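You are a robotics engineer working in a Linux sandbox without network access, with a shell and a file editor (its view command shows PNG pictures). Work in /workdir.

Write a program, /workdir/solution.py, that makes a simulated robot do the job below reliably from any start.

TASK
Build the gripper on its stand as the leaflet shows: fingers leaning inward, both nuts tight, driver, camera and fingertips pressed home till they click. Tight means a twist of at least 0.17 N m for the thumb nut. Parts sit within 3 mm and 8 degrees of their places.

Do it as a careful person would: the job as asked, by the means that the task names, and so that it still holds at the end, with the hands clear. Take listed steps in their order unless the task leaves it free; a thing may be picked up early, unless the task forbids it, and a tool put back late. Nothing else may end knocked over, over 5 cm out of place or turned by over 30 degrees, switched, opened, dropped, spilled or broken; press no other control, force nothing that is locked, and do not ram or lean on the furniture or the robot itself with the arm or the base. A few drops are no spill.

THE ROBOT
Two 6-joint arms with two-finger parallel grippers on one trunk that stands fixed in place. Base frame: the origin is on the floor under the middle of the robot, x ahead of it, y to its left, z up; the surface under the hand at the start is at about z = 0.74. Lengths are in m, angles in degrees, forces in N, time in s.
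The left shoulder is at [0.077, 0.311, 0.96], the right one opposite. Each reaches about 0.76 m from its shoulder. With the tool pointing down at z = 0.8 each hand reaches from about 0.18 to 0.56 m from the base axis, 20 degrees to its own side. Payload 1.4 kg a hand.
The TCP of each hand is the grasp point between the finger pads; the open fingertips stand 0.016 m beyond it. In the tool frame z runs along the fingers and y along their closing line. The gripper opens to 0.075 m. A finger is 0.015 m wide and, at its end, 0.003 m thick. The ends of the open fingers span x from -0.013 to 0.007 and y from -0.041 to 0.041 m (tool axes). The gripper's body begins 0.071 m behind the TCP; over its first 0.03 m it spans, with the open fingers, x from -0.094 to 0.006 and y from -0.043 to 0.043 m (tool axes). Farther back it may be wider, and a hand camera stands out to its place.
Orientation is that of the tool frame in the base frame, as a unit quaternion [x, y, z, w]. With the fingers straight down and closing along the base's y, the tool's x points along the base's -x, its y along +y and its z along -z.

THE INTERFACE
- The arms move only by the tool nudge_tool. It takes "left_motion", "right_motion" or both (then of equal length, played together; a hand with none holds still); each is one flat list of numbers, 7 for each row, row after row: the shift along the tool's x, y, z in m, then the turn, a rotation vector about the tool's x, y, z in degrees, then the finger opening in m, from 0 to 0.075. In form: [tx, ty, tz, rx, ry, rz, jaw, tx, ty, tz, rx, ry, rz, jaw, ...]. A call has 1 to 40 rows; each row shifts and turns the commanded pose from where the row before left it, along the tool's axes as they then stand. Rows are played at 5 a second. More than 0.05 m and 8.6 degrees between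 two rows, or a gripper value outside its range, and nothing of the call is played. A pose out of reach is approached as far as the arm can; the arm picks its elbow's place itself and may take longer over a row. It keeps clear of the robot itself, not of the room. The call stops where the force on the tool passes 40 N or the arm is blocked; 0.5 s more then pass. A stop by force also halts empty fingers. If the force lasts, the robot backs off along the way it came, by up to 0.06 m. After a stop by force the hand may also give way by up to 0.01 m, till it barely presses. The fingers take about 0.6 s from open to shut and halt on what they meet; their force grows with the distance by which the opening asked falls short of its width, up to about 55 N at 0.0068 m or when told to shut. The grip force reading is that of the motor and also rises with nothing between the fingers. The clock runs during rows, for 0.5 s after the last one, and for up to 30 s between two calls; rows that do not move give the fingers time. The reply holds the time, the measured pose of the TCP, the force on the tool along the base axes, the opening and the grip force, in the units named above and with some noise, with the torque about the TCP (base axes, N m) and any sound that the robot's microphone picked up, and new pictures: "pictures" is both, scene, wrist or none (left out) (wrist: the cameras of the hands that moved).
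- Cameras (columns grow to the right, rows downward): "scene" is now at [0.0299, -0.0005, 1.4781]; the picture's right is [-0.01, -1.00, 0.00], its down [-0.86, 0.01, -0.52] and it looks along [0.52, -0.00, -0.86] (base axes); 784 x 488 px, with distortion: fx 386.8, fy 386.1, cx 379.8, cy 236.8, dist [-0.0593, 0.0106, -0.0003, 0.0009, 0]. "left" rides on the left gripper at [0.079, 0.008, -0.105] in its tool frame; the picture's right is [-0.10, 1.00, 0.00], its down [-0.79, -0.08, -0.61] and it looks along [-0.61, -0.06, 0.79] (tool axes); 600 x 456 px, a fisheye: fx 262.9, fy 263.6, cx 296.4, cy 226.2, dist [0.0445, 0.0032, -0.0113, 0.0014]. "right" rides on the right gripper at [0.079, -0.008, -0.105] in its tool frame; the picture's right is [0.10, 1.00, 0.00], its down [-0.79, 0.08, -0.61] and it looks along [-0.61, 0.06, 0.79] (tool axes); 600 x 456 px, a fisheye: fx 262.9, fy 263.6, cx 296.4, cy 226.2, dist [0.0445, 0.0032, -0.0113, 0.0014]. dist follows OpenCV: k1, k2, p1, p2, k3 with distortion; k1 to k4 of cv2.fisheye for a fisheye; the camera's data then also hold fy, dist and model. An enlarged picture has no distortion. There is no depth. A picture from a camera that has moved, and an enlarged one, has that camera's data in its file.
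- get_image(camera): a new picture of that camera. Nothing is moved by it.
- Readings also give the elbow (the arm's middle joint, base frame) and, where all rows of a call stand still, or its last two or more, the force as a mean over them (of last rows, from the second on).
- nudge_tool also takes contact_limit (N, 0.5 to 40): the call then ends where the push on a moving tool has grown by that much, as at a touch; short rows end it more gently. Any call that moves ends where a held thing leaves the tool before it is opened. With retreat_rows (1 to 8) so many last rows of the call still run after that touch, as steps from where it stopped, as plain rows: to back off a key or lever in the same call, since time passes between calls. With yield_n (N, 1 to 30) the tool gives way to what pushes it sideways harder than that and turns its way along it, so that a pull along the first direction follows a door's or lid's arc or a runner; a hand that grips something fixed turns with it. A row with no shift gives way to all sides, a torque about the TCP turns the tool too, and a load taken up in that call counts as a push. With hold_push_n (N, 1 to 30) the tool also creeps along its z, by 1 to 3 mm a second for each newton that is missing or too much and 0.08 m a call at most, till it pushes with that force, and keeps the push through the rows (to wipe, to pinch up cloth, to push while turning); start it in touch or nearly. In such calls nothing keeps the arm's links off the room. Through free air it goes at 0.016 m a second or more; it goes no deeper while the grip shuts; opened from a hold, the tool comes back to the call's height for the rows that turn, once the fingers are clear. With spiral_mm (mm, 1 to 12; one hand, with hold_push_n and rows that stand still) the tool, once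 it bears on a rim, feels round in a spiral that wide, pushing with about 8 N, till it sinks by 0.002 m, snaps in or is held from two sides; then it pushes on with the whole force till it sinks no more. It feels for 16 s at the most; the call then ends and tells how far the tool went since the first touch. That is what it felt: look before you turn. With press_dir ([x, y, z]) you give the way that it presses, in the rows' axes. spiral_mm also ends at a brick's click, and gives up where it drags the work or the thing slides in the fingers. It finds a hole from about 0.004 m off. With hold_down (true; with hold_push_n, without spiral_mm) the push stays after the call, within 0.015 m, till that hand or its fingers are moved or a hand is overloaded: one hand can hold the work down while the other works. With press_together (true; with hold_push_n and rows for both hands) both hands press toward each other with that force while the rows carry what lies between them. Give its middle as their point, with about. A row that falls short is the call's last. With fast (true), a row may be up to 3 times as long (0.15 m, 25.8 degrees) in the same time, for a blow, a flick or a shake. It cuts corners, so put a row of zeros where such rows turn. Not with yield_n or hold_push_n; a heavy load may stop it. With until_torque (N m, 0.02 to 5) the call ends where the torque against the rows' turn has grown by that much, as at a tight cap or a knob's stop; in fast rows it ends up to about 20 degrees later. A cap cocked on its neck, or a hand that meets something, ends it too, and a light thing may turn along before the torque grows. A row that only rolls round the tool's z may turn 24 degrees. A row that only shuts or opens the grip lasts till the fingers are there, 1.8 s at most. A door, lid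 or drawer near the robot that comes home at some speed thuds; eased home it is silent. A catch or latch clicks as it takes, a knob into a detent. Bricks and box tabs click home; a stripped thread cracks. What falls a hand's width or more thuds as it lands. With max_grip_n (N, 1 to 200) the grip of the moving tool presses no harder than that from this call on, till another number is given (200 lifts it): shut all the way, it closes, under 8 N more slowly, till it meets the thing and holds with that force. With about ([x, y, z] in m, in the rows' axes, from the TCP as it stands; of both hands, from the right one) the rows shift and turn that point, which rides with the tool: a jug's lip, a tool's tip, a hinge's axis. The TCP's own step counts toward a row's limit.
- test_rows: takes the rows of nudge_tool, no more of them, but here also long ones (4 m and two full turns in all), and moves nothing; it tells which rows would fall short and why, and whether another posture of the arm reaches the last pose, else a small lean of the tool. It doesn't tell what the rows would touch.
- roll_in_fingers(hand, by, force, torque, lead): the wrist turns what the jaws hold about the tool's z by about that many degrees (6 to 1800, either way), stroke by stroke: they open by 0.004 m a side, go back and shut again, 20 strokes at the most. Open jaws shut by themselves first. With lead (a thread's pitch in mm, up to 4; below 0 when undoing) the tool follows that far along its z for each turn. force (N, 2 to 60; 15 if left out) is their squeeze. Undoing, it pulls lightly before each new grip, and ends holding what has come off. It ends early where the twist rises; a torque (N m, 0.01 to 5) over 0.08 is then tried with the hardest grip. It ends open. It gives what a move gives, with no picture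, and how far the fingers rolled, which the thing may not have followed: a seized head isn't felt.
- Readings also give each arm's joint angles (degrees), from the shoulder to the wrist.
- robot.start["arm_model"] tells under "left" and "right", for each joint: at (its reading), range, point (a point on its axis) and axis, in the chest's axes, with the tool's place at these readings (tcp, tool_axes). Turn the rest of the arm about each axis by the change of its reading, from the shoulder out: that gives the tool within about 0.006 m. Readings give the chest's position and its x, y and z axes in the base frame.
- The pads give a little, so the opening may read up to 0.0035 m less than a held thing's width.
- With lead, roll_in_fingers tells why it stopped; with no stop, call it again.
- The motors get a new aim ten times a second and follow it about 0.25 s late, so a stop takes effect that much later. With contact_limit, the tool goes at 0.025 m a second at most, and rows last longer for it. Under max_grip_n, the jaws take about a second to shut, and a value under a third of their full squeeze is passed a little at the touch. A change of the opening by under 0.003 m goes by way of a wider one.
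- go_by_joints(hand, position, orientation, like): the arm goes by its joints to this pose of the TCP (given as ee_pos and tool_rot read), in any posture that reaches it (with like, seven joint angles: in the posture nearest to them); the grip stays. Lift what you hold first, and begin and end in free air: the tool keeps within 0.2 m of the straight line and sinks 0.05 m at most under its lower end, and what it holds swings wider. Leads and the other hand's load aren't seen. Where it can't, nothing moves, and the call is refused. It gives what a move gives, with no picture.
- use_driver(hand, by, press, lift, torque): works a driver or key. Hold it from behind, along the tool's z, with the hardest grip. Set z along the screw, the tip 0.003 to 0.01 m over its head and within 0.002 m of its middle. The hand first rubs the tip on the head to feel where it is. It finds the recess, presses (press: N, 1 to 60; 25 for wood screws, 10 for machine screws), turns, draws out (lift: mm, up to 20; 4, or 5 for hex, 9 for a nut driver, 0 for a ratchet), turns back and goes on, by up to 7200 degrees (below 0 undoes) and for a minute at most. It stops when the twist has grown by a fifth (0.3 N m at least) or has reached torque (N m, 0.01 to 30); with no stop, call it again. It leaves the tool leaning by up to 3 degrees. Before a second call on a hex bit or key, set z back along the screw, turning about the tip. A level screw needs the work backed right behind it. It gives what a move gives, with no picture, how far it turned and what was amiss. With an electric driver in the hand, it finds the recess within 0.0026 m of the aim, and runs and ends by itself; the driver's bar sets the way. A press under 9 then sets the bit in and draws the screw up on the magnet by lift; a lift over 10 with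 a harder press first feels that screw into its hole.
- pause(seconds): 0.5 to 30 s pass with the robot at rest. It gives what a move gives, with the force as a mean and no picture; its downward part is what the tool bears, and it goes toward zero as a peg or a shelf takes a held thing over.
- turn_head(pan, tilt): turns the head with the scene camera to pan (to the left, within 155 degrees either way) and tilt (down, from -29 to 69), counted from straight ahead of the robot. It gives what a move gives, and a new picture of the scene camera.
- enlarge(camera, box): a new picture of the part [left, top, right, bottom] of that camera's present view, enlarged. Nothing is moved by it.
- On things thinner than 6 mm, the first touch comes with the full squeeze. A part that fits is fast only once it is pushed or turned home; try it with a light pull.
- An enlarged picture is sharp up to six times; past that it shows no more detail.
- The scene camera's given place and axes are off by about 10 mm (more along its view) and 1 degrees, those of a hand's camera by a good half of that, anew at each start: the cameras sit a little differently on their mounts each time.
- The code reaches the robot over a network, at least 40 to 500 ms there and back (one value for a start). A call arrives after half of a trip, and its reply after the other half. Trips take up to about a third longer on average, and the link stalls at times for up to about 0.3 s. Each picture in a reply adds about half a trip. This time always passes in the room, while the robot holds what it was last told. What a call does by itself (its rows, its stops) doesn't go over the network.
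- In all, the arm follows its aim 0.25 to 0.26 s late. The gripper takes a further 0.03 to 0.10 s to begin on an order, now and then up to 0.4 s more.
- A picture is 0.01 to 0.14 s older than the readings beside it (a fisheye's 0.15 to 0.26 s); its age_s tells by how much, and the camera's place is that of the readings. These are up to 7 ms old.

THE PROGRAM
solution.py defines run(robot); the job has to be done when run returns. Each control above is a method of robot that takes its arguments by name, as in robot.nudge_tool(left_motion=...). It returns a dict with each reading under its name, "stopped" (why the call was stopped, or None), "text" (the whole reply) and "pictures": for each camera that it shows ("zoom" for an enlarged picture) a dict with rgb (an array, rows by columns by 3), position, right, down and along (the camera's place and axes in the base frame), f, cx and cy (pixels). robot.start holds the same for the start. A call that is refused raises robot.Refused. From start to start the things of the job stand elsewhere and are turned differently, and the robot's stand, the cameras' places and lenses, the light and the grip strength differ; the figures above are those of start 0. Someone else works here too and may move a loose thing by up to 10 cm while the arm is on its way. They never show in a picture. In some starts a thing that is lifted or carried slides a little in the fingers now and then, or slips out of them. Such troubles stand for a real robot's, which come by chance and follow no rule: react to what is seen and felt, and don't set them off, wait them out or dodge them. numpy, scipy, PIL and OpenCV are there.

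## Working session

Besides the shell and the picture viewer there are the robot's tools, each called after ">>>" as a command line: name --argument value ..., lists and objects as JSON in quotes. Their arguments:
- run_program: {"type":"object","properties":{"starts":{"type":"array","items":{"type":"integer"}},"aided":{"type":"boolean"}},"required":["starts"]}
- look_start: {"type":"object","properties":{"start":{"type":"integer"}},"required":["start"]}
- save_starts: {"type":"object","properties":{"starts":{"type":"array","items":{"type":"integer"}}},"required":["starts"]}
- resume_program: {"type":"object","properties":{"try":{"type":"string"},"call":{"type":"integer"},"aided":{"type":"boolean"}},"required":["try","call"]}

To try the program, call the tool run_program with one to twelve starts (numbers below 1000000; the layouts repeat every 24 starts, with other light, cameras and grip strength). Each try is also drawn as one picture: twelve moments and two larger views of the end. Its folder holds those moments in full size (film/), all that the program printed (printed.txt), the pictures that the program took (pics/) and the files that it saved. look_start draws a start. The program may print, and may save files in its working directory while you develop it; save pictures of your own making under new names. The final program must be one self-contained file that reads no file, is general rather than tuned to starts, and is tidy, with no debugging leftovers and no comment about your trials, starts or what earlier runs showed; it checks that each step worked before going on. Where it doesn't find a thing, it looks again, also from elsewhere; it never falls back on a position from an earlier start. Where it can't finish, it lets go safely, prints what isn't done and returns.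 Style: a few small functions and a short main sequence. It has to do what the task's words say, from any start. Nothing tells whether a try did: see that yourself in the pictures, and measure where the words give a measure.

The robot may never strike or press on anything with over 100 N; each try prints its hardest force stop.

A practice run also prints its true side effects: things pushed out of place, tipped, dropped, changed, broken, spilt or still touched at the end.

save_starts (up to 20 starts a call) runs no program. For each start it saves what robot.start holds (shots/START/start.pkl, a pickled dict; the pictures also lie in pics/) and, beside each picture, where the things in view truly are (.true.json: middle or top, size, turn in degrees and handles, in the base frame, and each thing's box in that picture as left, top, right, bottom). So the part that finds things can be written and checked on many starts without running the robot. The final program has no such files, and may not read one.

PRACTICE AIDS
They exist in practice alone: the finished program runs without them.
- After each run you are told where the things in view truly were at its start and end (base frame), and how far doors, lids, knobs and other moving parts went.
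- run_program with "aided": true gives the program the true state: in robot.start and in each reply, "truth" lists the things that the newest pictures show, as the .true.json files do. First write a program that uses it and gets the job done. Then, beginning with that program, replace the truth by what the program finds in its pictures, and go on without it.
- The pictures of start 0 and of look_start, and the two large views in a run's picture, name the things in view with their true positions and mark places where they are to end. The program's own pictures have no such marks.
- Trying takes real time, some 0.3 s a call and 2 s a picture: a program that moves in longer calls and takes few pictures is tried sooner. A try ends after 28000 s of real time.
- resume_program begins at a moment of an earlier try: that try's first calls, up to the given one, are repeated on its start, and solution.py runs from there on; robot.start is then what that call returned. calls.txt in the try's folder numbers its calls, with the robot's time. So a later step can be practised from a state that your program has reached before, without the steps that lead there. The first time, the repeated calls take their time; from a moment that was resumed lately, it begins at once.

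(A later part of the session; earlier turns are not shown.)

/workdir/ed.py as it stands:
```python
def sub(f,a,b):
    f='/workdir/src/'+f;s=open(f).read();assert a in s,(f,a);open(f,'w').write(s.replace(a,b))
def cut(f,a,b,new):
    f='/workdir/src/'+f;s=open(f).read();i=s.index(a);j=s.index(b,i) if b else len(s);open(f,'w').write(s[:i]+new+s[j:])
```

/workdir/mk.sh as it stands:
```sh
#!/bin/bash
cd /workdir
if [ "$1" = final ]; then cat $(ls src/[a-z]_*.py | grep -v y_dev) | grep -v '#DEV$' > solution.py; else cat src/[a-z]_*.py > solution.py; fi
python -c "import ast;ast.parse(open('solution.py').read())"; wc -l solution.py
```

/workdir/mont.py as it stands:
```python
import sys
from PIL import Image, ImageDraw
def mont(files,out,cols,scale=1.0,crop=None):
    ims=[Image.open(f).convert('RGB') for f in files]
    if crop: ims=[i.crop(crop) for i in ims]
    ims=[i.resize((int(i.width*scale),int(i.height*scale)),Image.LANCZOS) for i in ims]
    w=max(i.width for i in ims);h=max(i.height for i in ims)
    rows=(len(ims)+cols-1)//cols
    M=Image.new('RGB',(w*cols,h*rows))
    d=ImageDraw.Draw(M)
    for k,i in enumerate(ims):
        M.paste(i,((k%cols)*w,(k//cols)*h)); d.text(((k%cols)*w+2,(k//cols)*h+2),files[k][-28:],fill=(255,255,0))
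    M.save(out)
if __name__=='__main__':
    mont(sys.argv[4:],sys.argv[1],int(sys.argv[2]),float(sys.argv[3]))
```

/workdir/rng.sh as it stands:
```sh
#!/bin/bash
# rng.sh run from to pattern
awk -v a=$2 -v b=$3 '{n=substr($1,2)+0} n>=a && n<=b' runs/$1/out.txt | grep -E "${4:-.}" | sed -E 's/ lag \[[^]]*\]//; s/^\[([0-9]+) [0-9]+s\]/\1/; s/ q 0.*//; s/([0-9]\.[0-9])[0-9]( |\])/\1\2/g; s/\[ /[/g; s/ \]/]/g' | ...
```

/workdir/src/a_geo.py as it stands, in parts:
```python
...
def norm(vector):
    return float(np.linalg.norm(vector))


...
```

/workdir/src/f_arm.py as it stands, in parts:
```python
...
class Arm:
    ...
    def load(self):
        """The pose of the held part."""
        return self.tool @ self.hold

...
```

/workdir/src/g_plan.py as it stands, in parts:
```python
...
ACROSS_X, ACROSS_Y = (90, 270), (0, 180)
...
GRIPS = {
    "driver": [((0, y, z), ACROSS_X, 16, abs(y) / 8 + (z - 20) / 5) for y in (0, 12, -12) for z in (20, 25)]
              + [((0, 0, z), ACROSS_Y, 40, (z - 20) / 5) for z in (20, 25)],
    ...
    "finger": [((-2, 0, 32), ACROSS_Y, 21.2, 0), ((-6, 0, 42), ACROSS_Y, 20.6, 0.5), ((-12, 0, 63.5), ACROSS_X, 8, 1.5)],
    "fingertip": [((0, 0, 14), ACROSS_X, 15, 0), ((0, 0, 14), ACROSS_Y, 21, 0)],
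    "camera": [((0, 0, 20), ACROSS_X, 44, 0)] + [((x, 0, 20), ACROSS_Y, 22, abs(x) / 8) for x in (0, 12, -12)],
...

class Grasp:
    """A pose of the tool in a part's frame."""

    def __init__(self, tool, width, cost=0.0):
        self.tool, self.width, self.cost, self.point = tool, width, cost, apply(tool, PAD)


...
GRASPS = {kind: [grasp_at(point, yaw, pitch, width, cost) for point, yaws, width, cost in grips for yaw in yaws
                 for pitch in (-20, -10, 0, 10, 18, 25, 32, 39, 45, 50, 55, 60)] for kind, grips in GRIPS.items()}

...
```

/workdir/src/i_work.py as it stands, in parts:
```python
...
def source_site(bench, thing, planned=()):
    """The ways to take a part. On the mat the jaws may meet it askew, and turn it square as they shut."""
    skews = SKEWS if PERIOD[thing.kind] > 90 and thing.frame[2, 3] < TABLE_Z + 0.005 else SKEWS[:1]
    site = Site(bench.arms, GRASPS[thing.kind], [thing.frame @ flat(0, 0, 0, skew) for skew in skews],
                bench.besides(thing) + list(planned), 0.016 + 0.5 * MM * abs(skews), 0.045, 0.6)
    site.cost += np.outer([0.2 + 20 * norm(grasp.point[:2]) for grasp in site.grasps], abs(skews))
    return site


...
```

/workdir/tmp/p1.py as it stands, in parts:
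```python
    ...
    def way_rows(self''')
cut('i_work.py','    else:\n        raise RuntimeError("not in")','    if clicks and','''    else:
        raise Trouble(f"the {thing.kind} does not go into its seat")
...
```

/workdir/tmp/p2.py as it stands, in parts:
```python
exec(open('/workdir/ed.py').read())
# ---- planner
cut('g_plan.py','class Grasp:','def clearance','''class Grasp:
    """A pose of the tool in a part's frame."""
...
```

```bash
cd /workdir && cat > tmp/p4.py <<'EOF'
exec(open('/workdir/ed.py').read())
cut('g_plan.py','    "driver": [','    "motor"','''    "driver": [((0, y, z), ACROSS_X, 16, (y / 9) ** 2 + (z - 20) / 5) for y in (0, 10, -10, 17, -17) for z in (20, 26)]
              + [((x, 0, z), ACROSS_Y, 40, abs(x) + (z - 20) / 5) for x in (0, 5, -5) for z in (20, 26)],
''')
cut('g_plan.py','    "fingertip": [','}\n\n\nclass Grasp','''    "fingertip": [((0, y, z), ACROSS_X, 15, (abs(y) + z - 14) / 2) for y in (0, 6, -6) for z in (14, 20)]
                 + [((0, 0, z), ACROSS_Y, 21, (z - 14) / 2) for z in (14, 20)],
    "camera": [((0, y, z), ACROSS_X, 44, abs(y) / 2 + (z - 20) / 2) for y in (0, 7, -7) for z in (20, 24)]
              + [((x, 0, z), ACROSS_Y, 22, (x / 9) ** 2 + (z - 20) / 2) for x in (0, 10, -10, 18, -18) for z in (20, 24)],
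''')
sub('g_plan.py','(-20, -10, 0, 10, 18, 25, 32, 39, 45, 50, 55, 60)','(-20, -10, 0, 10, *range(18, 63, 4))')
sub('i_work.py','[0.2 + 20 * norm(grasp.point[:2]) for','[0.2 + 300 * norm(grasp.point[:2]) ** 2 for')
EOF
python tmp/p4.py; (python t14.py "[0,6,20]" > tmp/a.txt 2>&1 & python t14.py "[11,22,1]" > tmp/b.txt 2>&1; wait); sort -n tmp/a.txt tmp/b.txt; python - <<'EOF'
import json,glob
for s,n in((0,'driver'),(11,'fingertip'),(17,'fingertip')):
    print(s,{(tuple(t['centre']),t['yaw']) for f in glob.glob(f'/workdir/shots/{s}/pics/*.true.json') for t in json.load(open(f))['things'] if n in t['name']})
EOF
```

```text
0 driver:l54s-16b18/10.9>8.8 pinion:l46b39/7.4>5.6 RELAY-slider:r10b75/0.0>0.4 cover:r46b121/7.1>5.6 finger:r58b29/8.4>4.4 finger:r50b101/6.4>4.4 46s
1 finger:r38s8b35/6.4>1.3 46s
6 EARLY-fingertip:r26b47/0.5 pinion:r38b32/6.3>4.5 RELAY-camera:r50s-8b32/4.2>1.8 51s
11 EARLY-nut:r42b44/1.3 EARLY-fingertip:r42s-16b23/7.8 driver:l46b70/5.8>4.2 RELAY-channel:l10b76/0.0>1.7 35s
20 EARLY-nut:l26b36/1.0 RELAY-finger:r46b51/1.3>0.9 fingertip:r34b48/8.2>6.1 49s
22 finger:r54b27/7.8>3.8 camera:l42s24b27/9.6>2.3 36s
0 {((0.778, 0.337, 0.756), -62.0)}
11 {((0.556, -0.431, 0.753), 128.0), ((0.635, -0.063, 0.753), 81.0)}
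17 {((0.608, 0.091, 0.753), -60.0), ((0.512, -0.073, 0.753), -156.0)}
```

```bash
cd /workdir && ./mk.sh
```

```text
1824 solution.py
```

>>> run_program --starts '[24,28,35,41]' --aided true

```text
start 24: the program ran to its end; ended at 2384 s after 928 calls; force stops 0; side effects: none; picture: runs/024_start24/film.png
truly, at the start (base frame, m): gear motor middle [0.664, 0.273, 0.772], turned 158.0 degrees; guide channel middle [0.423, 0.511, 0.748], turned -128.0 degrees; pinion middle [0.714, 0.276, 0.751], turned 86.0 degrees; slotted cover middle [0.408, -0.27, 0.744], turned -122.0 degrees; toothed slider middle [0.416, -0.042, 0.757], turned -105.0 degrees; gripper finger middle [0.626, 0.002, 0.774], turned -11.0 degrees; toothed slider middle [0.414, 0.276, 0.757], turned -69.0 degrees; gripper finger middle [0.548, -0.194, 0.774], turned 81.0 degrees; motor driver middle [0.778, 0.337, 0.756], turned -62.0 degrees; thumb nut middle [0.305, -0.227, 0.747], turned -98.0 degrees; rubber fingertip middle [0.325, -0.055, 0.753], turned -108.0 degrees; thumb nut middle [0.354, 0.17, 0.747], turned 103.0 degrees; rubber fingertip middle [0.474, -0.152, 0.753], turned -136.0 degrees; palm camera middle [0.613, 0.176, 0.754], turned 26.0 degrees
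truly, at the end (base frame, m): gear motor middle [0.535, 0.05, 0.798], turned 157.0 degrees; guide channel middle [0.535, 0.05, 0.818], turned 90.0 degrees; pinion middle [0.535, 0.05, 0.826], turned 104.0 degrees; slotted cover middle [0.534, 0.05, 0.83], turned -90.0 degrees; toothed slider middle [0.535, 0.036, 0.833], turned -91.0 degrees; gripper finger middle [0.536, 0.023, 0.87], turned -91.0 degrees; toothed slider middle [0.536, 0.064, 0.833], turned 91.0 degrees; gripper finger middle [0.537, 0.077, 0.87], turned 91.0 degrees; motor driver middle [0.535, 0.087, 0.783], turned -90.0 degrees; thumb nut middle [0.535, 0.116, 0.841], turned -130.0 degrees; rubber fingertip middle [0.539, 0.067, 0.903], turned -90.0 degrees; thumb nut middle [0.535, -0.016, 0.841], turned 79.0 degrees; rubber fingertip middle [0.536, 0.033, 0.903], turned -91.0 degrees; palm camera middle [0.489, 0.05, 0.799], turned 90.0 degrees
trouble: the driver does not click

start 28: the program ran to its end; ended at 1384 s after 599 calls; force stops 1, the hardest at 48 N; side effects: none; picture: runs/024_start28/film.png
truly, at the start (base frame, m): gear motor middle [0.358, 0.201, 0.772], turned 129.0 degrees; guide channel middle [0.16, 0.492, 0.748], turned -92.0 degrees; pinion middle [0.255, 0.725, 0.751], turned -59.0 degrees; slotted cover middle [0.519, 0.088, 0.744], turned 173.0 degrees; toothed slider middle [0.247, 0.403, 0.757], turned -45.0 degrees; gripper finger middle [0.298, 0.346, 0.774], turned -106.0 degrees; toothed slider middle [0.316, 0.601, 0.757], turned 25.0 degrees; gripper finger middle [0.541, 0.448, 0.774], turned 35.0 degrees; motor driver middle [0.433, 0.246, 0.756], turned -29.0 degrees; rubber fingertip middle [0.281, 0.25, 0.753],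 turned 68.0 degrees; thumb nut middle [0.551, 0.264, 0.747], turned -150.0 degrees; rubber fingertip middle [0.541, 0.384, 0.753], turned 57.0 degrees; palm camera middle [0.115, 0.626, 0.754], turned 25.0 degrees
truly, at the end (base frame, m): gear motor middle [0.414, 0.414, 0.798], turned 89.0 degrees; guide channel middle [0.414, 0.413, 0.818], turned -45.0 degrees; pinion middle [0.414, 0.413, 0.826], turned -116.0 degrees; slotted cover middle [0.414, 0.413, 0.83], turned 135.0 degrees; toothed slider middle [0.403, 0.424, 0.833], turned 135.0 degrees; gripper finger middle [0.434, 0.393, 0.87], turned -45.0 degrees; toothed slider middle [0.424, 0.402, 0.833], turned -45.0 degrees; gripper finger middle [0.393, 0.435, 0.87], turned 135.0 degrees; motor driver middle [0.387, 0.44, 0.783], turned -45.0 degrees; thumb nut middle [0.46, 0.367, 0.841], turned -87.0 degrees; rubber fingertip middle [0.427, 0.4, 0.903], turned -44.0 degrees; thumb nut middle [0.367, 0.46, 0.841], turned 131.0 degrees; rubber fingertip middle [0.097, 0.873, 0.747], turned 147.0 degrees; palm camera middle [0.115, 0.626, 0.754], turned 25.0 degrees
trouble: stopped in row 25 (left hand): the force on the tool passed its limit at 48 N (the readings are from after the stop); the commanded pose is now the measured one
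trouble: the fingertip slipped out of the fingers
trouble: the fingertip is not where it was
trouble: no fingertip is in sight and within reach
trouble: no fingertip is in sight and within reach
trouble: no fingertip is in sight and within reach
trouble: no fingertip is in sight and within reach
trouble: no fingertip is in sight and within reach

start 35: the program ran to its end; ended at 284 s after 107 calls; force stops 0; side effects: gr channel is still touched; picture: runs/024_start35/film.png
truly, at the start (base frame, m): gear motor middle [0.342, 0.156, 0.772], turned -70.0 degrees; guide channel middle [0.479, 0.229, 0.748], turned -45.0 degrees; pinion middle [0.363, -0.069, 0.751], turned -2.0 degrees; slotted cover middle [0.391, -0.303, 0.744], turned 33.0 degrees; toothed slider middle [0.524, 0.361, 0.757], turned 136.0 degrees; gripper finger middle [0.569, -0.268, 0.774], turned 96.0 degrees; toothed slider middle [0.384, 0.024, 0.757], turned -80.0 degrees; gripper finger middle [0.544, -0.359, 0.774], turned 68.0 degrees; motor driver middle [0.587, 0.049, 0.756], turned 137.0 degrees; thumb nut middle [0.634, -0.102, 0.747], turned -81.0 degrees; rubber fingertip middle [0.635, -0.063, 0.753], turned 81.0 degrees; thumb nut middle [0.407, -0.122, 0.747], turned 73.0 degrees; rubber fingertip middle [0.556, -0.431, 0.753], turned 128.0 degrees; palm camera middle [0.318, 0.034, 0.754], turned 147.0 degrees
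truly, at the end (base frame, m): gear motor middle [0.535, -0.099, 0.798], turned -82.0 degrees; guide channel middle [0.425, 0.238, 0.968], turned -44.0 degrees; pinion middle [0.363, -0.069, 0.751], turned -2.0 degrees; slotted cover middle [0.391, -0.303, 0.744], turned 33.0 degrees; toothed slider middle [0.524, 0.361, 0.757], turned 136.0 degrees; gripper finger middle [0.569, -0.268, 0.774], turned 96.0 degrees; toothed slider middle [0.384, 0.024, 0.757], turned -80.0 degrees; gripper finger middle [0.544, -0.359, 0.774], turned 68.0 degrees; motor driver middle [0.535, -0.063, 0.783], turned 90.0 degrees; thumb nut middle [0.354, -0.446, 0.747], turned 159.0 degrees; rubber fingertip middle [0.345, -0.203, 0.753], turned -1.0 degrees; thumb nut middle [0.407, -0.122, 0.747], turned 73.0 degrees; rubber fingertip middle [0.556, -0.431, 0.753], turned 128.0 degrees; palm camera middle [0.318, 0.034, 0.754], turned 147.0 degrees
trouble: the channel is not where it was
trouble: there is no room on the mat
trouble: there is no room on the mat
trouble: there is no room on the mat
trouble: there is no room on the mat
trouble: there is no room on the mat
trouble: there is no room on the mat
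trouble: there is no room on the mat

start 41: the program ran to its end; ended at 1058 s after 548 calls; force stops 0; side effects: none; picture: runs/024_start41/film.png
truly, at the start (base frame, m): gear motor middle [0.469, 0.411, 0.772], turned -67.0 degrees; guide channel middle [0.39, 0.522, 0.748], turned -101.0 degrees; pinion middle [0.66, 0.383, 0.751], turned 99.0 degrees; slotted cover middle [0.336, -0.292, 0.744], turned -178.0 degrees; toothed slider middle [0.391, 0.347, 0.757], turned -147.0 degrees; gripper finger middle [0.351, -0.14, 0.774], turned 127.0 degrees; toothed slider middle [0.305, 0.363, 0.757], turned 133.0 degrees; gripper finger middle [0.374, 0.014, 0.774], turned -47.0 degrees; motor driver middle [0.364, 0.085, 0.756], turned 76.0 degrees; thumb nut middle [0.269, -0.024, 0.747], turned 32.0 degrees; rubber fingertip middle [0.512, -0.073, 0.753], turned -156.0 degrees; thumb nut middle [0.493, -0.253, 0.747], turned -93.0 degrees; rubber fingertip middle [0.608, 0.091, 0.753], turned -60.0 degrees; palm camera middle [0.592, 0.19, 0.754], turned -92.0 degrees
truly, at the end (base frame, m): gear motor middle [0.485, 0.1, 0.798], turned 7.0 degrees; guide channel middle [0.485, 0.1, 0.818], turned 90.0 degrees; pinion middle [0.485, 0.1, 0.826], turned -18.0 degrees; slotted cover middle [0.336, -0.292, 0.744], turned -178.0 degrees; toothed slider middle [0.391, 0.347, 0.757], turned -147.0 degrees; gripper finger middle [0.351, -0.14, 0.774], turned 127.0 degrees; toothed slider middle [0.305, 0.363, 0.757], turned 133.0 degrees; gripper finger middle [0.374, 0.014, 0.774], turned -47.0 degrees; motor driver middle [0.485, 0.137, 0.783], turned 90.0 degrees; thumb nut middle [0.269, -0.024, 0.747], turned 32.0 degrees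; rubber fingertip middle [0.512, -0.073, 0.753], turned -156.0 degrees; thumb nut middle [0.493, -0.253, 0.747], turned -93.0 degrees; rubber fingertip middle [0.608, 0.091, 0.753], turned -60.0 degrees; palm camera middle [0.592, 0.19, 0.754], turned -92.0 degrees
trouble: the pinion does not sit right
trouble: no pinion is in sight and within reach
trouble: no pinion is in sight and within reach
trouble: no pinion is in sight and within reach
trouble: no pinion is in sight and within reach
trouble: no pinion is in sight and within reach
trouble: no pinion is in sight and within reach
trouble: no pinion is in sight and within reach
```

```bash
cd /workdir; python st.py 024 | cut -c1-2200
```

```text
024_start24 driL54:k3h2s1p1*<40 >> nudge_tool ['heard: pop']> driL10:k2p5*(S 0.1 -0.6 1.9 0.0 -0.1 -0.2) driL10:k2p5(S 0.1 -0.6 1.9 0.1 -0.1 -0.2)<66 TROUBLE the driver does not click> driL10:k2h2s1p1<74 >> nudge_tool ['heard: pop']>* motL34:k2h1s2 chalL38:k2h4s4 pinL42:k1h1s3 sliL30:k2h4s2 sliL10:k2h6s3 covR46:k2h3s4w4 nutR30:k2h1s1(S -0.2 0.0 6.0 -0.1 -0.0 0.0)tttTT nutL30:k1h2s2(S 0.2 0.6 6.2 -0.1 0.2 -0.0)TT finR54:k2h3s2 finR54:k2h6s4w2(S 2.9 3.0 -0.0 0.3 0.0 0.2) fintL38:k2h2s2p2*(S -1.0 1.6 -0.8 -0.3 -1.1 0.4) fintL26:k2h6s3w2p4*(S 0.3 -1.4 -1.2 1.0 -0.2 -0.1) camL38:k2h3s2p1* END 2384s real 2678

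024_start28 driL10:k2h3s2p1* motL10:k1h2s2 chalL10:k2h2s5w2 pinL0:k2h3s3 sliL10:k1h2s2 sliL0:k2h2s2 covL18:k2h2s3w1 nutL10:k1h2s2(S -0.4 0.8 6.3 1.0 0.6 0.0)ttTT nutL18:k1h4s2(S -0.3 0.8 6.4 -1.3 -0.6 0.0)ttttTT finL0:k1h4s3 finL18:k2h3s2(tw-8) fintL10:k2h4s1p3*(S -0.5 0.8 -2.0 -0.8 -0.6 0.0) fintL10:k1h6s1p1(tw-0)<539 >> nudge_tool ['left hand out of reach, approached as far as the arm can: row 10 (row 10: joint 4 at its end (1 is at the shoulder><554 >> nudge_tool ["left hand out of reach, approached as far as the arm can: row 20 (row 20: the arm would meet the robot's body; sho><556 >> nudge_tool ["left hand out of reach, approached as far as the arm can: row 1 (row 1: the arm would meet the robot's body; short><557 >> nudge_tool ['stopped in row 25 (left hand): the force on the tool passed its limit at 48 N (the readings are from after the sto><557  the force on the tool passed its limit at 48 N (the readings are from after the stop); the commanded pose is now the measured one><558 ! down fingertip [260. 280.]><560 ! moved fingertip 650 to [ 97. 873.] tilt 90><560 >> nudge_tool ['heard: thud', 'stopped in row 10 (left hand): the held thing left the tool; the commanded pose is now the measured><560 TROUBLE the fingertip slipped out of the fingers> fintL50:<576 TROUBLE the fingertip is not where it was><595 TROUBLE no fingertip is in sight and within reach><596 TROUBLE no fingertip is in sight and within reach><597 TROUBLE no fingertip is in sight and within reach><598 TROUBLE no fingertip is in sight and within reach><599 TROUBLE no fingertip is in sight and within reach><599 e 1768, in persist raise Trouble(f"the {seat.kind} gave too much trouble") <run_path>.Trouble: the fingertip gave too much trouble> END 1384s real 1762

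024_start35 nutR42:k1<25 ! down nut [ 340. -440.]> fintR42:k2<32 ! moved nut 328 to [ 354. -446.] tilt 0><38 ! down fingertip [ 340. -200.]> driL46:k3h4s2p1<46 ! moved fingertip 311 to [ 345. -203.] tilt 0>* motR22:k1h3s2 chalL10:<94 ! moved channel 54 to [426. 238.] tilt 0><94 TROUBLE the channel is not where it was> chalL10:k2<103 TROUBLE there is no room on the mat><104 TROUBLE there is no room on the mat><105 TROUBLE there is no room on the mat><106 TROUBLE there is no room on the mat><107 TROUBLE there is no room on the mat><107 TROUBLE there is no room on the mat><107 TROUBLE there is no room on the mat><107 ine 1768, in persist raise Trouble(f"the {seat.kind} gave too much trouble") <run_path>.Trouble: the channel gave too much trouble> END 284s real 395

024_start41 driL10:k2h2s1p1* motL10:k2h1s2 chalL18:k2h4s6w1 pinL34:k2<91 ! down pinion [300. 40.]> pinL0:k2h3s2<119 TROUBLE the pinion does not sit right><182 TROUBLE no pinion is in sight and within reach><243 TROUBLE no pinion is in sight and within reach><304 TROUBLE no pinion is in sight and within reach><365 TROUBLE no pinion is in sight and within reach><426 TROUBLE no pinion is in sight and within reach><487 TROUBLE no pinion is in sight and within reach><548 TROUBLE no pinion is in sight and within reach><548 line 1768, in persist raise Trouble(f"the {seat.kind} gave too much trouble") <run_path>.Trouble: the pinion gave too much trouble> END 1058s real 1182
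```

```bash
cd /workdir && W=110 ./rng.sh 024_start24 30 76 "put [234]|SEAT|>>|hold|==="; echo; W=200 ./rng.sh 024_start28 514 557 "put [0234]|SEAT|>>|hold|===|tight|wide"; echo; W=120 ./rng.sh 024_start41 104 119 "put [234]|SEAT|>>|hold|seat pin|held"| tail -12
```

```text
38 put 2 [-1.1 -0.2 5.6] [-0.1 0.0 -0.2] b 100 F [-5.3 0.7 2.6]
39 >> nudge_tool ['heard: snap']
39 put 4 [-1.2 -0.8 -1.2] [-0.2 0.2 -0.5] b 100 F [-6.1 3.3 9.3]
40 >> nudge_tool ['heard: pop']
41 SEAT [-0.0 -0.0 0.1] [0.1 -0.2 -0.8] b 99 F [0.2 -0.4 -5.]
41 ===== driver True left 10 [0. 0. 20.] 40.0 0.9 skew 0.00
46 >> nudge_tool ['heard: snap']
46 hold [0.9 -0.2 -1.8 0.2 -0.5 -0.3] -1.00
47 put 4 [-0.3 -0.5 -1.1] [-0.3 -0.1 -1.0] b 46 F [4.8 -1.1 10.2]
48 put 4 [-1.2 -1.5 -2.7] [-0.7 0.1 -1.1] b 46 F [-8.2 3.9 13.7]
49 put 4 [-1.7 -0.3 -4.0] [-0.9 0.4 -0.9] b 46 F [-8.1 3.7 18.4]
50 put 4 [-4.1 -2.1 -6.4] [-1.3 1.0 -0.9] b 46 F [1.8 1.4 23.]
51 put 4 [-5.0 -1.7 -7.7] [-1.6 1.8 -0.7] b 44 F [-0.7 1.6 27.]
54 SEAT [0.1 -0.5 1.9] [0.0 -0.1 -0.2] b 40 F [0.1 0.6 -3.4]
54 ===== driver True left 10 [0. 0. 20.] 40.0 1.4 skew 0.00
58 hold [-1.6 0.0 0.9 0.1 -0.2 0.0] -1.00
59 put 4 [-0.6 -2.3 0.7] [-0.5 -0.1 -0.2] b 46 F [-8.9 3. 6.7]
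60 put 4 [-1. -0.5 -0.7] [-0.6 0.2 -0.1] b 45 F [3.7 -0.7 15.]
61 put 4 [-1.5 -0.5 -1.8] [-0.8 0.2 -0.1] b 46 F [-0.8 0.7 18.7]
62 put 4 [-2.6 -1.6 -3.4] [-1.2 0.9 -0.3] b 45 F [-3.1 1.2 23.2]
63 put 4 [-4.8 -0.8 -5.4] [-1.3 1.5 -0.2] b 45 F [1. -0.8 26.1]
66 SEAT [0.1 -0.5 1.9] [0.0 -0.1 -0.2] b 39 F [1.5 0.1 -2.6]
69 ===== driver True left 10 [0. 0. 20.] 40.0 2.0 skew 0.00
73 hold [-0.4 0.0 0.8 -0.1 -0.1 0.2] -1.00
74 >> nudge_tool ['heard: pop']

514 hold [-1.2 -0.2 -0.4 0.0 -0.3 0.5] -0.60
517 put 0 [-3.6 0.7 24.6] [0.0 0.8 0.7] b 65 F [2. -0.5 1.2]
527 put 2 [-0.0 -0.1 8.6] [0.6 0.3 -0.3] b 69 F [3.2 -0.1 2.8]
528 put 4 [-1.9 1.4 0.0] [0.6 0.0 -0.2] b 72 F [3. 1.3 10.6]
529 put 4 [-1.8 1.9 -1.6] [0.5 0.2 0.0] b 72 F [2.1 1. 15.5]
530 >> nudge_tool ['heard: snap']
530 put 4 [-1.6 0.3 -4.8] [0.3 0.7 -0.2] b 72 F [-2.8 0.4 13.3]
533 SEAT [-0.5 0.8 -1.9] [-0.7 -0.5 0.0] b 63 F [0.3 0.3 -2.8]
534 ===== fingertip True left 10 [0. 0. 14.] 21.0 1.1 skew 0.00
537 hold [-2. 0.1 -0.6 -0.3 -0.4 -2.2] -0.30
538 tight way -0.15
539 >> nudge_tool ['left hand out of reach, approached as far as the arm can: row 10 (row 10: joint 4 at its end (1 is at the shoulder); short by 0.008 m and 0.0 degrees)']
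541 held wide 0.9 [-0.0 -0.1 -0.0] [1.9 0.3 -0.4] 0.02
541 put 0 [-32.6 -68.9 123.8] [-3.1 0.0 102.4] b 59 F [2.3 -0.7 0.1]
551 held wide 0.9 [-0.0 -0.0 3.4] [-0.2 -0.7 0.1] 0.30
553 held wide 0.8 [0.0 0.0 0.0] [-0.0 -0. 0.] 0.44
554 >> nudge_tool ["left hand out of reach, approached as far as the arm can: row 20 (row 20: the arm would meet the robot's body; short by 0.007 m and 1.0 degrees)"]
555 put 2 [46.2 209.1 -15.7] [-56.8 -41.2 97.8] b 153 F [-0.7 1.4 -2.8]
556 >> nudge_tool ["left hand out of reach, approached as far as the arm can: row 1 (row 1: the arm would meet the robot's body; short by 0.0 m and 4.0 degrees)"]
556 put 4 [45.5 208.7 -16.9] [-56.5 -41.0 98.0] b 153 F [-0.8 0.1 -3.7]
557 >> nudge_tool ['stopped in row 25 (left hand): the force on the tool passed its limit at 48 N (the readings are from after the stop); the commanded pose is now the me']

106 held firm 0.8 [-0.0 0.1 0.] [0.0 0.1 0.1] 0.10
106 held wide 0.8 [-0.0 0.1 0.] [0.0 0.1 0.1] 0.10
108 held firm 0.8 [-0.0 0.0 -0.0] [0.0 0.1 0.0] -0.08
110 held firm 0.8 [-0. -0.0 -0.] [0.0 0.0 0.1] -0.00
112 held firm 0.7 [0. 0.0 0.0] [-0.0 0.0 0.1] 0.01
114 held firm 0.7 [-0. -0. -0.] [0. 0.1 0.0] 0.02
114 put 2 [-0.2 0.2 10.5] [-0.2 0.4 -0.2] b 51 F [-8.6 4. -1.1]
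116 held firm 0.8 [-0.0 0.0 0.] [-0.0 0.0 0.0] -0.00
116 put 2 [0.9 6.1 -0.6] [-2.6 3.0 -0.3] b 53 F [6.8 -2.2 4.8]
118 seat pinion 0.3 [-4.6 2.0 0.6] [-1.4 0.4 1.5] 0.34
119 seat pinion 0.2 [0.5 0.4 11.6] [-0.3 0.1 0.1] -0.67
119 SEAT [0. 0. 0.] [0. 0. 0.] b 50 F [2.4 -0.3 -3.5]
```

```bash
cd /workdir && W=120 ./rng.sh 024_start41 110 119 "fix|seat"; grep -E "^(538|539) " runs/024_start28/raw.txt | grep -oE "^[0-9]+ nudge_tool \{[^}]*\}|left_joint angles[^|]*|left_ee_pos[^|]*" | paste -s; f=$(./rng.sh 024_start41 114 118 fix | awk '{print "runs/024_start41/f"$3".jpg"}'); rm tmp/m.png; python mont.py tmp/m.png 3 0.8 $f
```

```text
110 fix 53 left zoom 0.7 [0.3 0.5 -0.2] [0.1 -0.0 0.1]
110 seat motor 0.6 [-0.0 0.0 0.] [-0.0 -0.0 -0.] -0.05
112 fix 54 left zoom 0.7 [-0.1 -0.1 0.2] [-0.0 0.0 -0.0]
112 seat motor 0.7 [0.0 0.0 0.] [-0.0 0.0 0.] -0.06
114 fix 55 left zoom 0.7 [-0.2 0.1 -0.1] [-0.0 0.0 0.0]
114 seat motor 0.7 [-0.1 -0.0 0.] [0.1 -0.0 0.0] -0.01
116 fix 56 left zoom 0.7 [-0.4 0.1 0.6] [0.0 0.0 -0.0]
116 seat motor 0.5 [3.9 -0.5 -0.0] [3.3 1.2 0.0] 0.01
118 fix 57 left zoom 0.6 [0.7 0.1 1.0] [0.0 -0.0 -0.1]
118 seat pinion 0.3 [-4.6 2.0 0.6] [-1.4 0.4 1.5] 0.34
119 fix 58 left zoom 0.6 [0. -0.1 -0.] [-0.0 -0.0 0.0]
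119 seat pinion 0.2 [0.5 0.4 11.6] [-0.3 0.1 0.1] -0.67
538 nudge_tool {'left_motion': 4}	left_ee_pos: [0.5399, 0.3803, 0.7999] 	left_joint angles: [-10.5, 61.6, 0.0, 51.6, 62.8, 97.4, 44.2] 	539 nudge_tool {'left_motion': 40}	left_ee_pos: [0.3743, 0.3501, 1.037] 	left_joint angles: [-10.6, 15.2, 0.0, 73.2, 87.5, 97.5, 44.2] 
```

View /workdir/tmp/m.png

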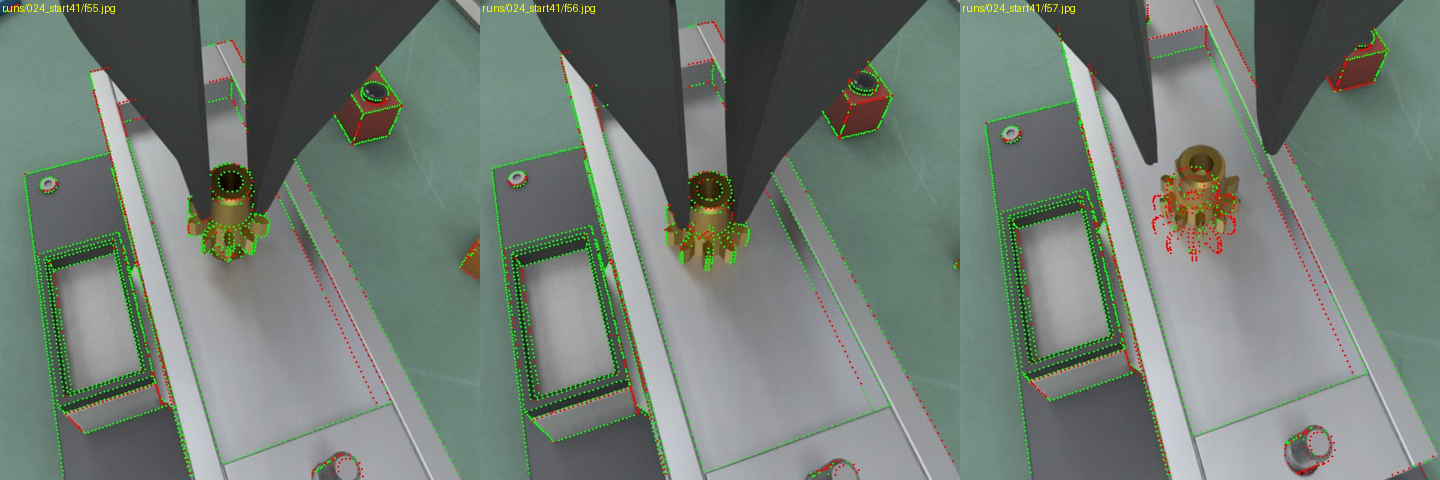

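```bash
cd /workdir && grep -h END runs/024*/out.txt runs/023*/out.txt; grep -h "NUT" runs/024_start24/out.txt | awk 'NR%6==1' | cut -c1-80; grep -h "NUT" runs/024_start28/out.txt | awk 'NR%5==1' | cut -c1-80;  grep -h "TIGHT" runs/024_start2[48]/out.txt | cut -c1-90; grep -h "\] turn" runs/024_start24/out.txt | awk 'NR%16==1' | cut -c1-90; W=110 N=30 ./rng.sh 024_start28 0 40 "search|stand|leaflet|missing|fix"
```

```text
[928 2384s] END pics 271 real 2678.61 cpu 241.24
[599 1384s] END pics 260 real 1762.81 cpu 200.75
[107 284s] END pics 68 real 395.24 cpu 44.27
[548 1058s] END pics 408 real 1182.45 cpu 174.17
[297 909s] END pics 154 real 819.96 cpu 110.42
[528 1521s] END pics 258 real 1535.95 cpu 204.04
[486 1373s] END pics 234 real 1344.76 cpu 177.97
[502 1418s] END pics 235 real 1419.04 cpu 179.66
[247 744s] NUT 6.01 [ 0.83 -0.45 0.87] left 39.00 5
[361 984s] NUT 3.70 [-5.87 0.46 -4.02] left 39.00 5
[476 1226s] NUT 1.33 [-6.37 3.27 -0.68] left 39.00 5
[557 1401s] NUT 0.40 [-4.27 4.79 -0.22] left 39.00 5
[671 1685s] NUT 3.51 [-5.25 0.78 -0.91] left 25.00 7
[773 1930s] NUT 0.56 [-0.1 -2.65 -0.1 ] left 25.00 7
[209 460s] NUT 5.98 [ 0.35 1.07 -2.35] left 10.00 11
[295 677s] NUT 0.24 [-0.98 0.43 -0.29] left 10.00 11
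[357 826s] NUT 4.59 [0.14 1.45 0.51] left 10.00 9
[443 1026s] NUT 0.14 [-0.97 1.32 0.16] left 10.00 9
[547 1378s] TIGHT False [-1.53 -1.11 1.59] [0.12 0.09 0.07] -30.60
[551 1388s] TIGHT False [ 3.62 -4.26 2.91] [ 0.05 -0.07 0.07] -31.46
[555 1399s] TIGHT False [ 0.77 -2.76 1.68] [ 0.07 -0.01 0.07] -30.69
[565 1418s] TIGHT True [-5.15 -0.84 0.05] [ 0.12 0.09 -0.22] -2.80
[572 1434s] TIGHT True [ 1.37 0.33 -3.42] [ 0.12 0.19 -0.33] -4.37
[768 1919s] TIGHT True [-3.64 -1.57 -1.08] [-0.01 0.25 -0.08] -15.94
[784 1957s] TIGHT True [-3.84 -1.27 -2.63] [-0.06 0.21 -0.29] -5.29
[297 686s] TIGHT False [-0.8 -0.76 -0.14] [-0.01 -0.04 0.06] -71.46
[301 698s] TIGHT False [-0.76 -0.05 -0.47] [0. 0.02 0.07] -71.11
[305 710s] TIGHT True [ 1.11 0.62 -0.54] [-0.07 -0.1 -0.38] -34.53
[312 725s] TIGHT True [ 3.31 1.03 -1.14] [ 0.07 -0.07 -0.06] -8.50
[441 1024s] TIGHT False [-0.52 -0.28 0.04] [-0.03 -0.01 0.06] -63.53
[445 1035s] TIGHT False [-0.32 0.02 -0.25] [-0.06 -0.01 0.08] -63.70
[449 1046s] TIGHT False [-0.22 -0.39 0.65] [-0.09 -0.01 0.01] -63.57
[453 1058s] TIGHT False [-0.23 -0.49 -0.47] [-0.03 -0.05 0.05] -63.37
[457 1068s] TIGHT True [ 1.48 0.41 -0.79] [ 0.04 0.05 -0.04] -17.52
[464 1082s] TIGHT True [ 1.14 0.8 -0.94] [ 0.04 -0.14 -0.28] -4.36
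[249 750s] turn False [-1.48 -3.41 -0.11] [ 0.03 -0.08 0.08] -31.43
[299 855s] turn False [-1.04 -1.53 1.67] [ 0.04 -0.01 0.07] -31.23
[350 962s] turn False [ 0.41 -3.3 2.04] [0.01 0. 0.1 ] -31.12
[402 1072s] turn False [ 2.23 -3.33 1.6 ] [ 0.05 -0.05 0.07] -31.06
[452 1178s] turn False [-0.02 -2.33 1.74] [ 0.07 -0.03 0.08] -31.05
[503 1284s] turn False [-0.94 -2.89 1.36] [ 0.01 -0.05 0.07] -30.94
[597 1512s] turn False [-0.44 -3.22 -2.58] [ 0. -0.05 0.05] -47.31
[647 1630s] turn False [-0.75 -0.84 0.05] [ 0.09 -0.02 0.08] -47.33
[698 1752s] turn False [ 1.04 -2.92 3.43] [ 0.02 -0.03 0.05] -47.62
[749 1873s] turn False [ 1.68 -2.44 2.91] [ 0.02 -0.05 0.08] -47.32
6 stand 0.8 0.91
6 leaflet 0.9 [array([505.78, 693.87, 873.])]
7 search scene channel [101.9 674.9 745.4] 0.18
8 search scene channel [990.3 367.2 745.4] 0.27
9 search scene channel [521.3 89.3 745.4] 0.40
10 search scene cover [523.1 89.6 742.7] 0.99
11 search scene slider [253.6 395.8 752.2] 0.93
12 search scene slider [320.0 607.2 752.2] 0.90
13 search scene camera [912.7 367.4 750.0] 0.40
14 search scene camera [153.2 729.9 750.0] 0.39
15 search scene camera [153.2 357.5 750.0] 0.17
16 search scene fingertip [281.8 249.4 749.0] 0.93
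17 search scene fingertip [538.6 387.6 749.0] 0.93
18 search scene nut [551.5 268.2 744.9] 0.87
19 search scene nut [494.3 474.3 744.9] 0.85
20 search scene pinion [247.6 722.3 747.7] 0.88
21 search scene finger [296.1 346.0 763.6] 0.90
22 search scene finger [535.7 450.1 763.6] 0.92
23 search scene motor [358.5 200.9 780.] 0.84
24 search scene driver [423.7 236.2 751.4] 0.82
24 fix 1 left fisheye 0.7 [-5.6 -10.4 0.3] [-3.0 1.5 -2.2]
24 fix 2 right fisheye 0.9 [-4.2 -3.9 0.9] [-4.4 -1.4 -0.6]
26 search scene channel [99.4 674.9 745.4] 0.11
27 search scene channel [990.3 364.7 745.4] 0.24
28 search scene channel [156.5 379.6 745.4] 0.29
29 search scene camera [912.8 369.8 750.0] 0.36
30 search scene camera [150.8 729.9 750.0] 0.33
31 search scene camera [155.7 352.6 750.0] 0.17
33 search scene channel [114.2 541.2 745.4] 0.21
34 search scene channel [273.0 866.3 745.4] 0.28
```

```bash
cd /workdir && cat > slides.py <<'EOF'
import sys,re,glob,numpy as np
for d in sorted(sum((glob.glob(f'runs/{p}*') for p in sys.argv[1:]),[])):
    k='';o=[];last=None
    for l in open(d+'/out.txt'):
        if '=====' in l: k=l.split()[3]
        if 'held' in l and ('wide' in l or 'firm' in l): last=l
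        elif last and ' put ' in l:
            v=[float(x) for x in re.findall(r'-?\d+\.\d*',last)]
            if np.linalg.norm(v[1:4])>1.5 or np.linalg.norm(v[4:7])>2 or v[0]<.6: o.append(f"{last.split()[0][1:]} {k} {l.split()[3]} q{v[0]} {np.round(v[1:7],1).tolist()}")
            last=None
    if o: print(d[5:],o[:6])
EOF
python slides.py 019 020 023 024
```

```text
019_start2 ['31 driver 0 q0.72 [-3.8, 0.2, 1.1, -1.1, -0.2, 0.0]']
019_start3 ['61 motor 0 q0.62 [-1.8, -0.1, -1.2, -0.0, -0.3, -0.0]', '96 channel 2 q0.41 [-0.3, -0.0, -0.0, 0.1, 6.0, -0.2]', '98 channel 1 q0.5 [-0.4, 0.0, -0.3, -0.1, 0.5, 0.0]', '100 channel 1 q0.59 [0.0, 0.0, 0.0, -0.1, 0.1, -0.0]']
019_start7 ['185 nut 0 q0.81 [1.3, 0.2, -2.1, 0.3, 0.8, -0.1]']
019_start9 ['107 pinion 0 q0.57 [-0.5, 0.3, 0.2, -0.2, 0.6, 0.4]', '109 pinion 1 q0.55 [0.0, -0.0, -0.0, 0.0, 0.1, 0.0]', '111 pinion 1 q0.52 [0.0, 0.0, -0.0, -0.0, 0.1, 0.0]', '113 pinion 1 q0.53 [-0.0, 0.0, 0.0, 0.0, 0.1, 0.1]', '115 pinion 1 q0.52 [-0.0, -0.0, 0.0, 0.0, 0.2, 0.0]', '117 pinion 2 q0.49 [0.0, -0.0, -0.0, 0.0, 0.1, -0.0]']
023_start10 ['160 cover 0 q0.91 [0.1, 0.2, 0.5, 0.2, -3.6, 0.0]', '187 cover 2 q0.93 [-0.0, -0.0, -0.2, -0.0, 2.1, 0.0]', '277 nut 0 q0.89 [1.8, 0.4, -2.8, -0.0, -1.4, -0.0]']
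023_start26 ['116 channel 2 q0.81 [0.2, 0.0, -0.5, -0.0, 2.6, 0.1]', '513 camera 0 q0.9 [-2.4, 0.1, -1.2, 0.1, 1.0, -0.3]']
023_start27 ['88 channel 0 q0.68 [-0.8, 0.7, 1.5, -0.5, -0.1, 0.9]', '105 channel 2 q0.62 [0.9, 0.1, -0.3, -0.3, 2.3, -0.5]', '136 slider 0 q0.87 [3.2, 0.1, 4.9, 0.2, 2.8, 0.1]', '272 nut 3 q0.85 [0.1, -0.0, 0.2, 0.0, -2.0, -0.0]']
023_start8 ['37 driver 1 q0.87 [1.3, -0.0, 0.5, 0.2, 8.1, -0.2]', '39 driver 1 q0.87 [-1.0, 0.1, -1.0, -0.4, -8.7, -0.1]', '87 channel 2 q0.58 [0.6, 0.2, -0.2, 0.4, 0.7, -0.2]', '89 channel 3 q0.57 [0.2, -0.0, -0.1, -0.1, 0.3, 0.1]', '91 channel 3 q0.58 [0.1, -0.0, -0.3, -0.1, 0.1, -0.0]', '194 cover 2 q0.97 [-0.1, 0.0, -0.2, -0.1, 2.2, 0.2]']
024_start24 ['795 finger 0 q0.79 [0.1, 0.4, -2.8, -0.4, 0.7, 0.1]']
024_start28 ['72 motor 0 q0.76 [0.4, 0.1, 2.2, -0.2, -0.9, 0.2]', '90 channel 0 q0.8 [0.0, 0.2, -0.3, -0.0, -5.2, -0.2]', '200 nut 1 q0.79 [-0.0, -0.0, -0.0, -0.2, 2.3, 0.0]', '541 fingertip 0 q0.94 [-0.1, -0.2, -0.0, 2.0, 0.3, -0.5]', '551 fingertip 1 q0.9 [-0.1, -0.0, 3.5, -0.2, -0.7, 0.1]']
```

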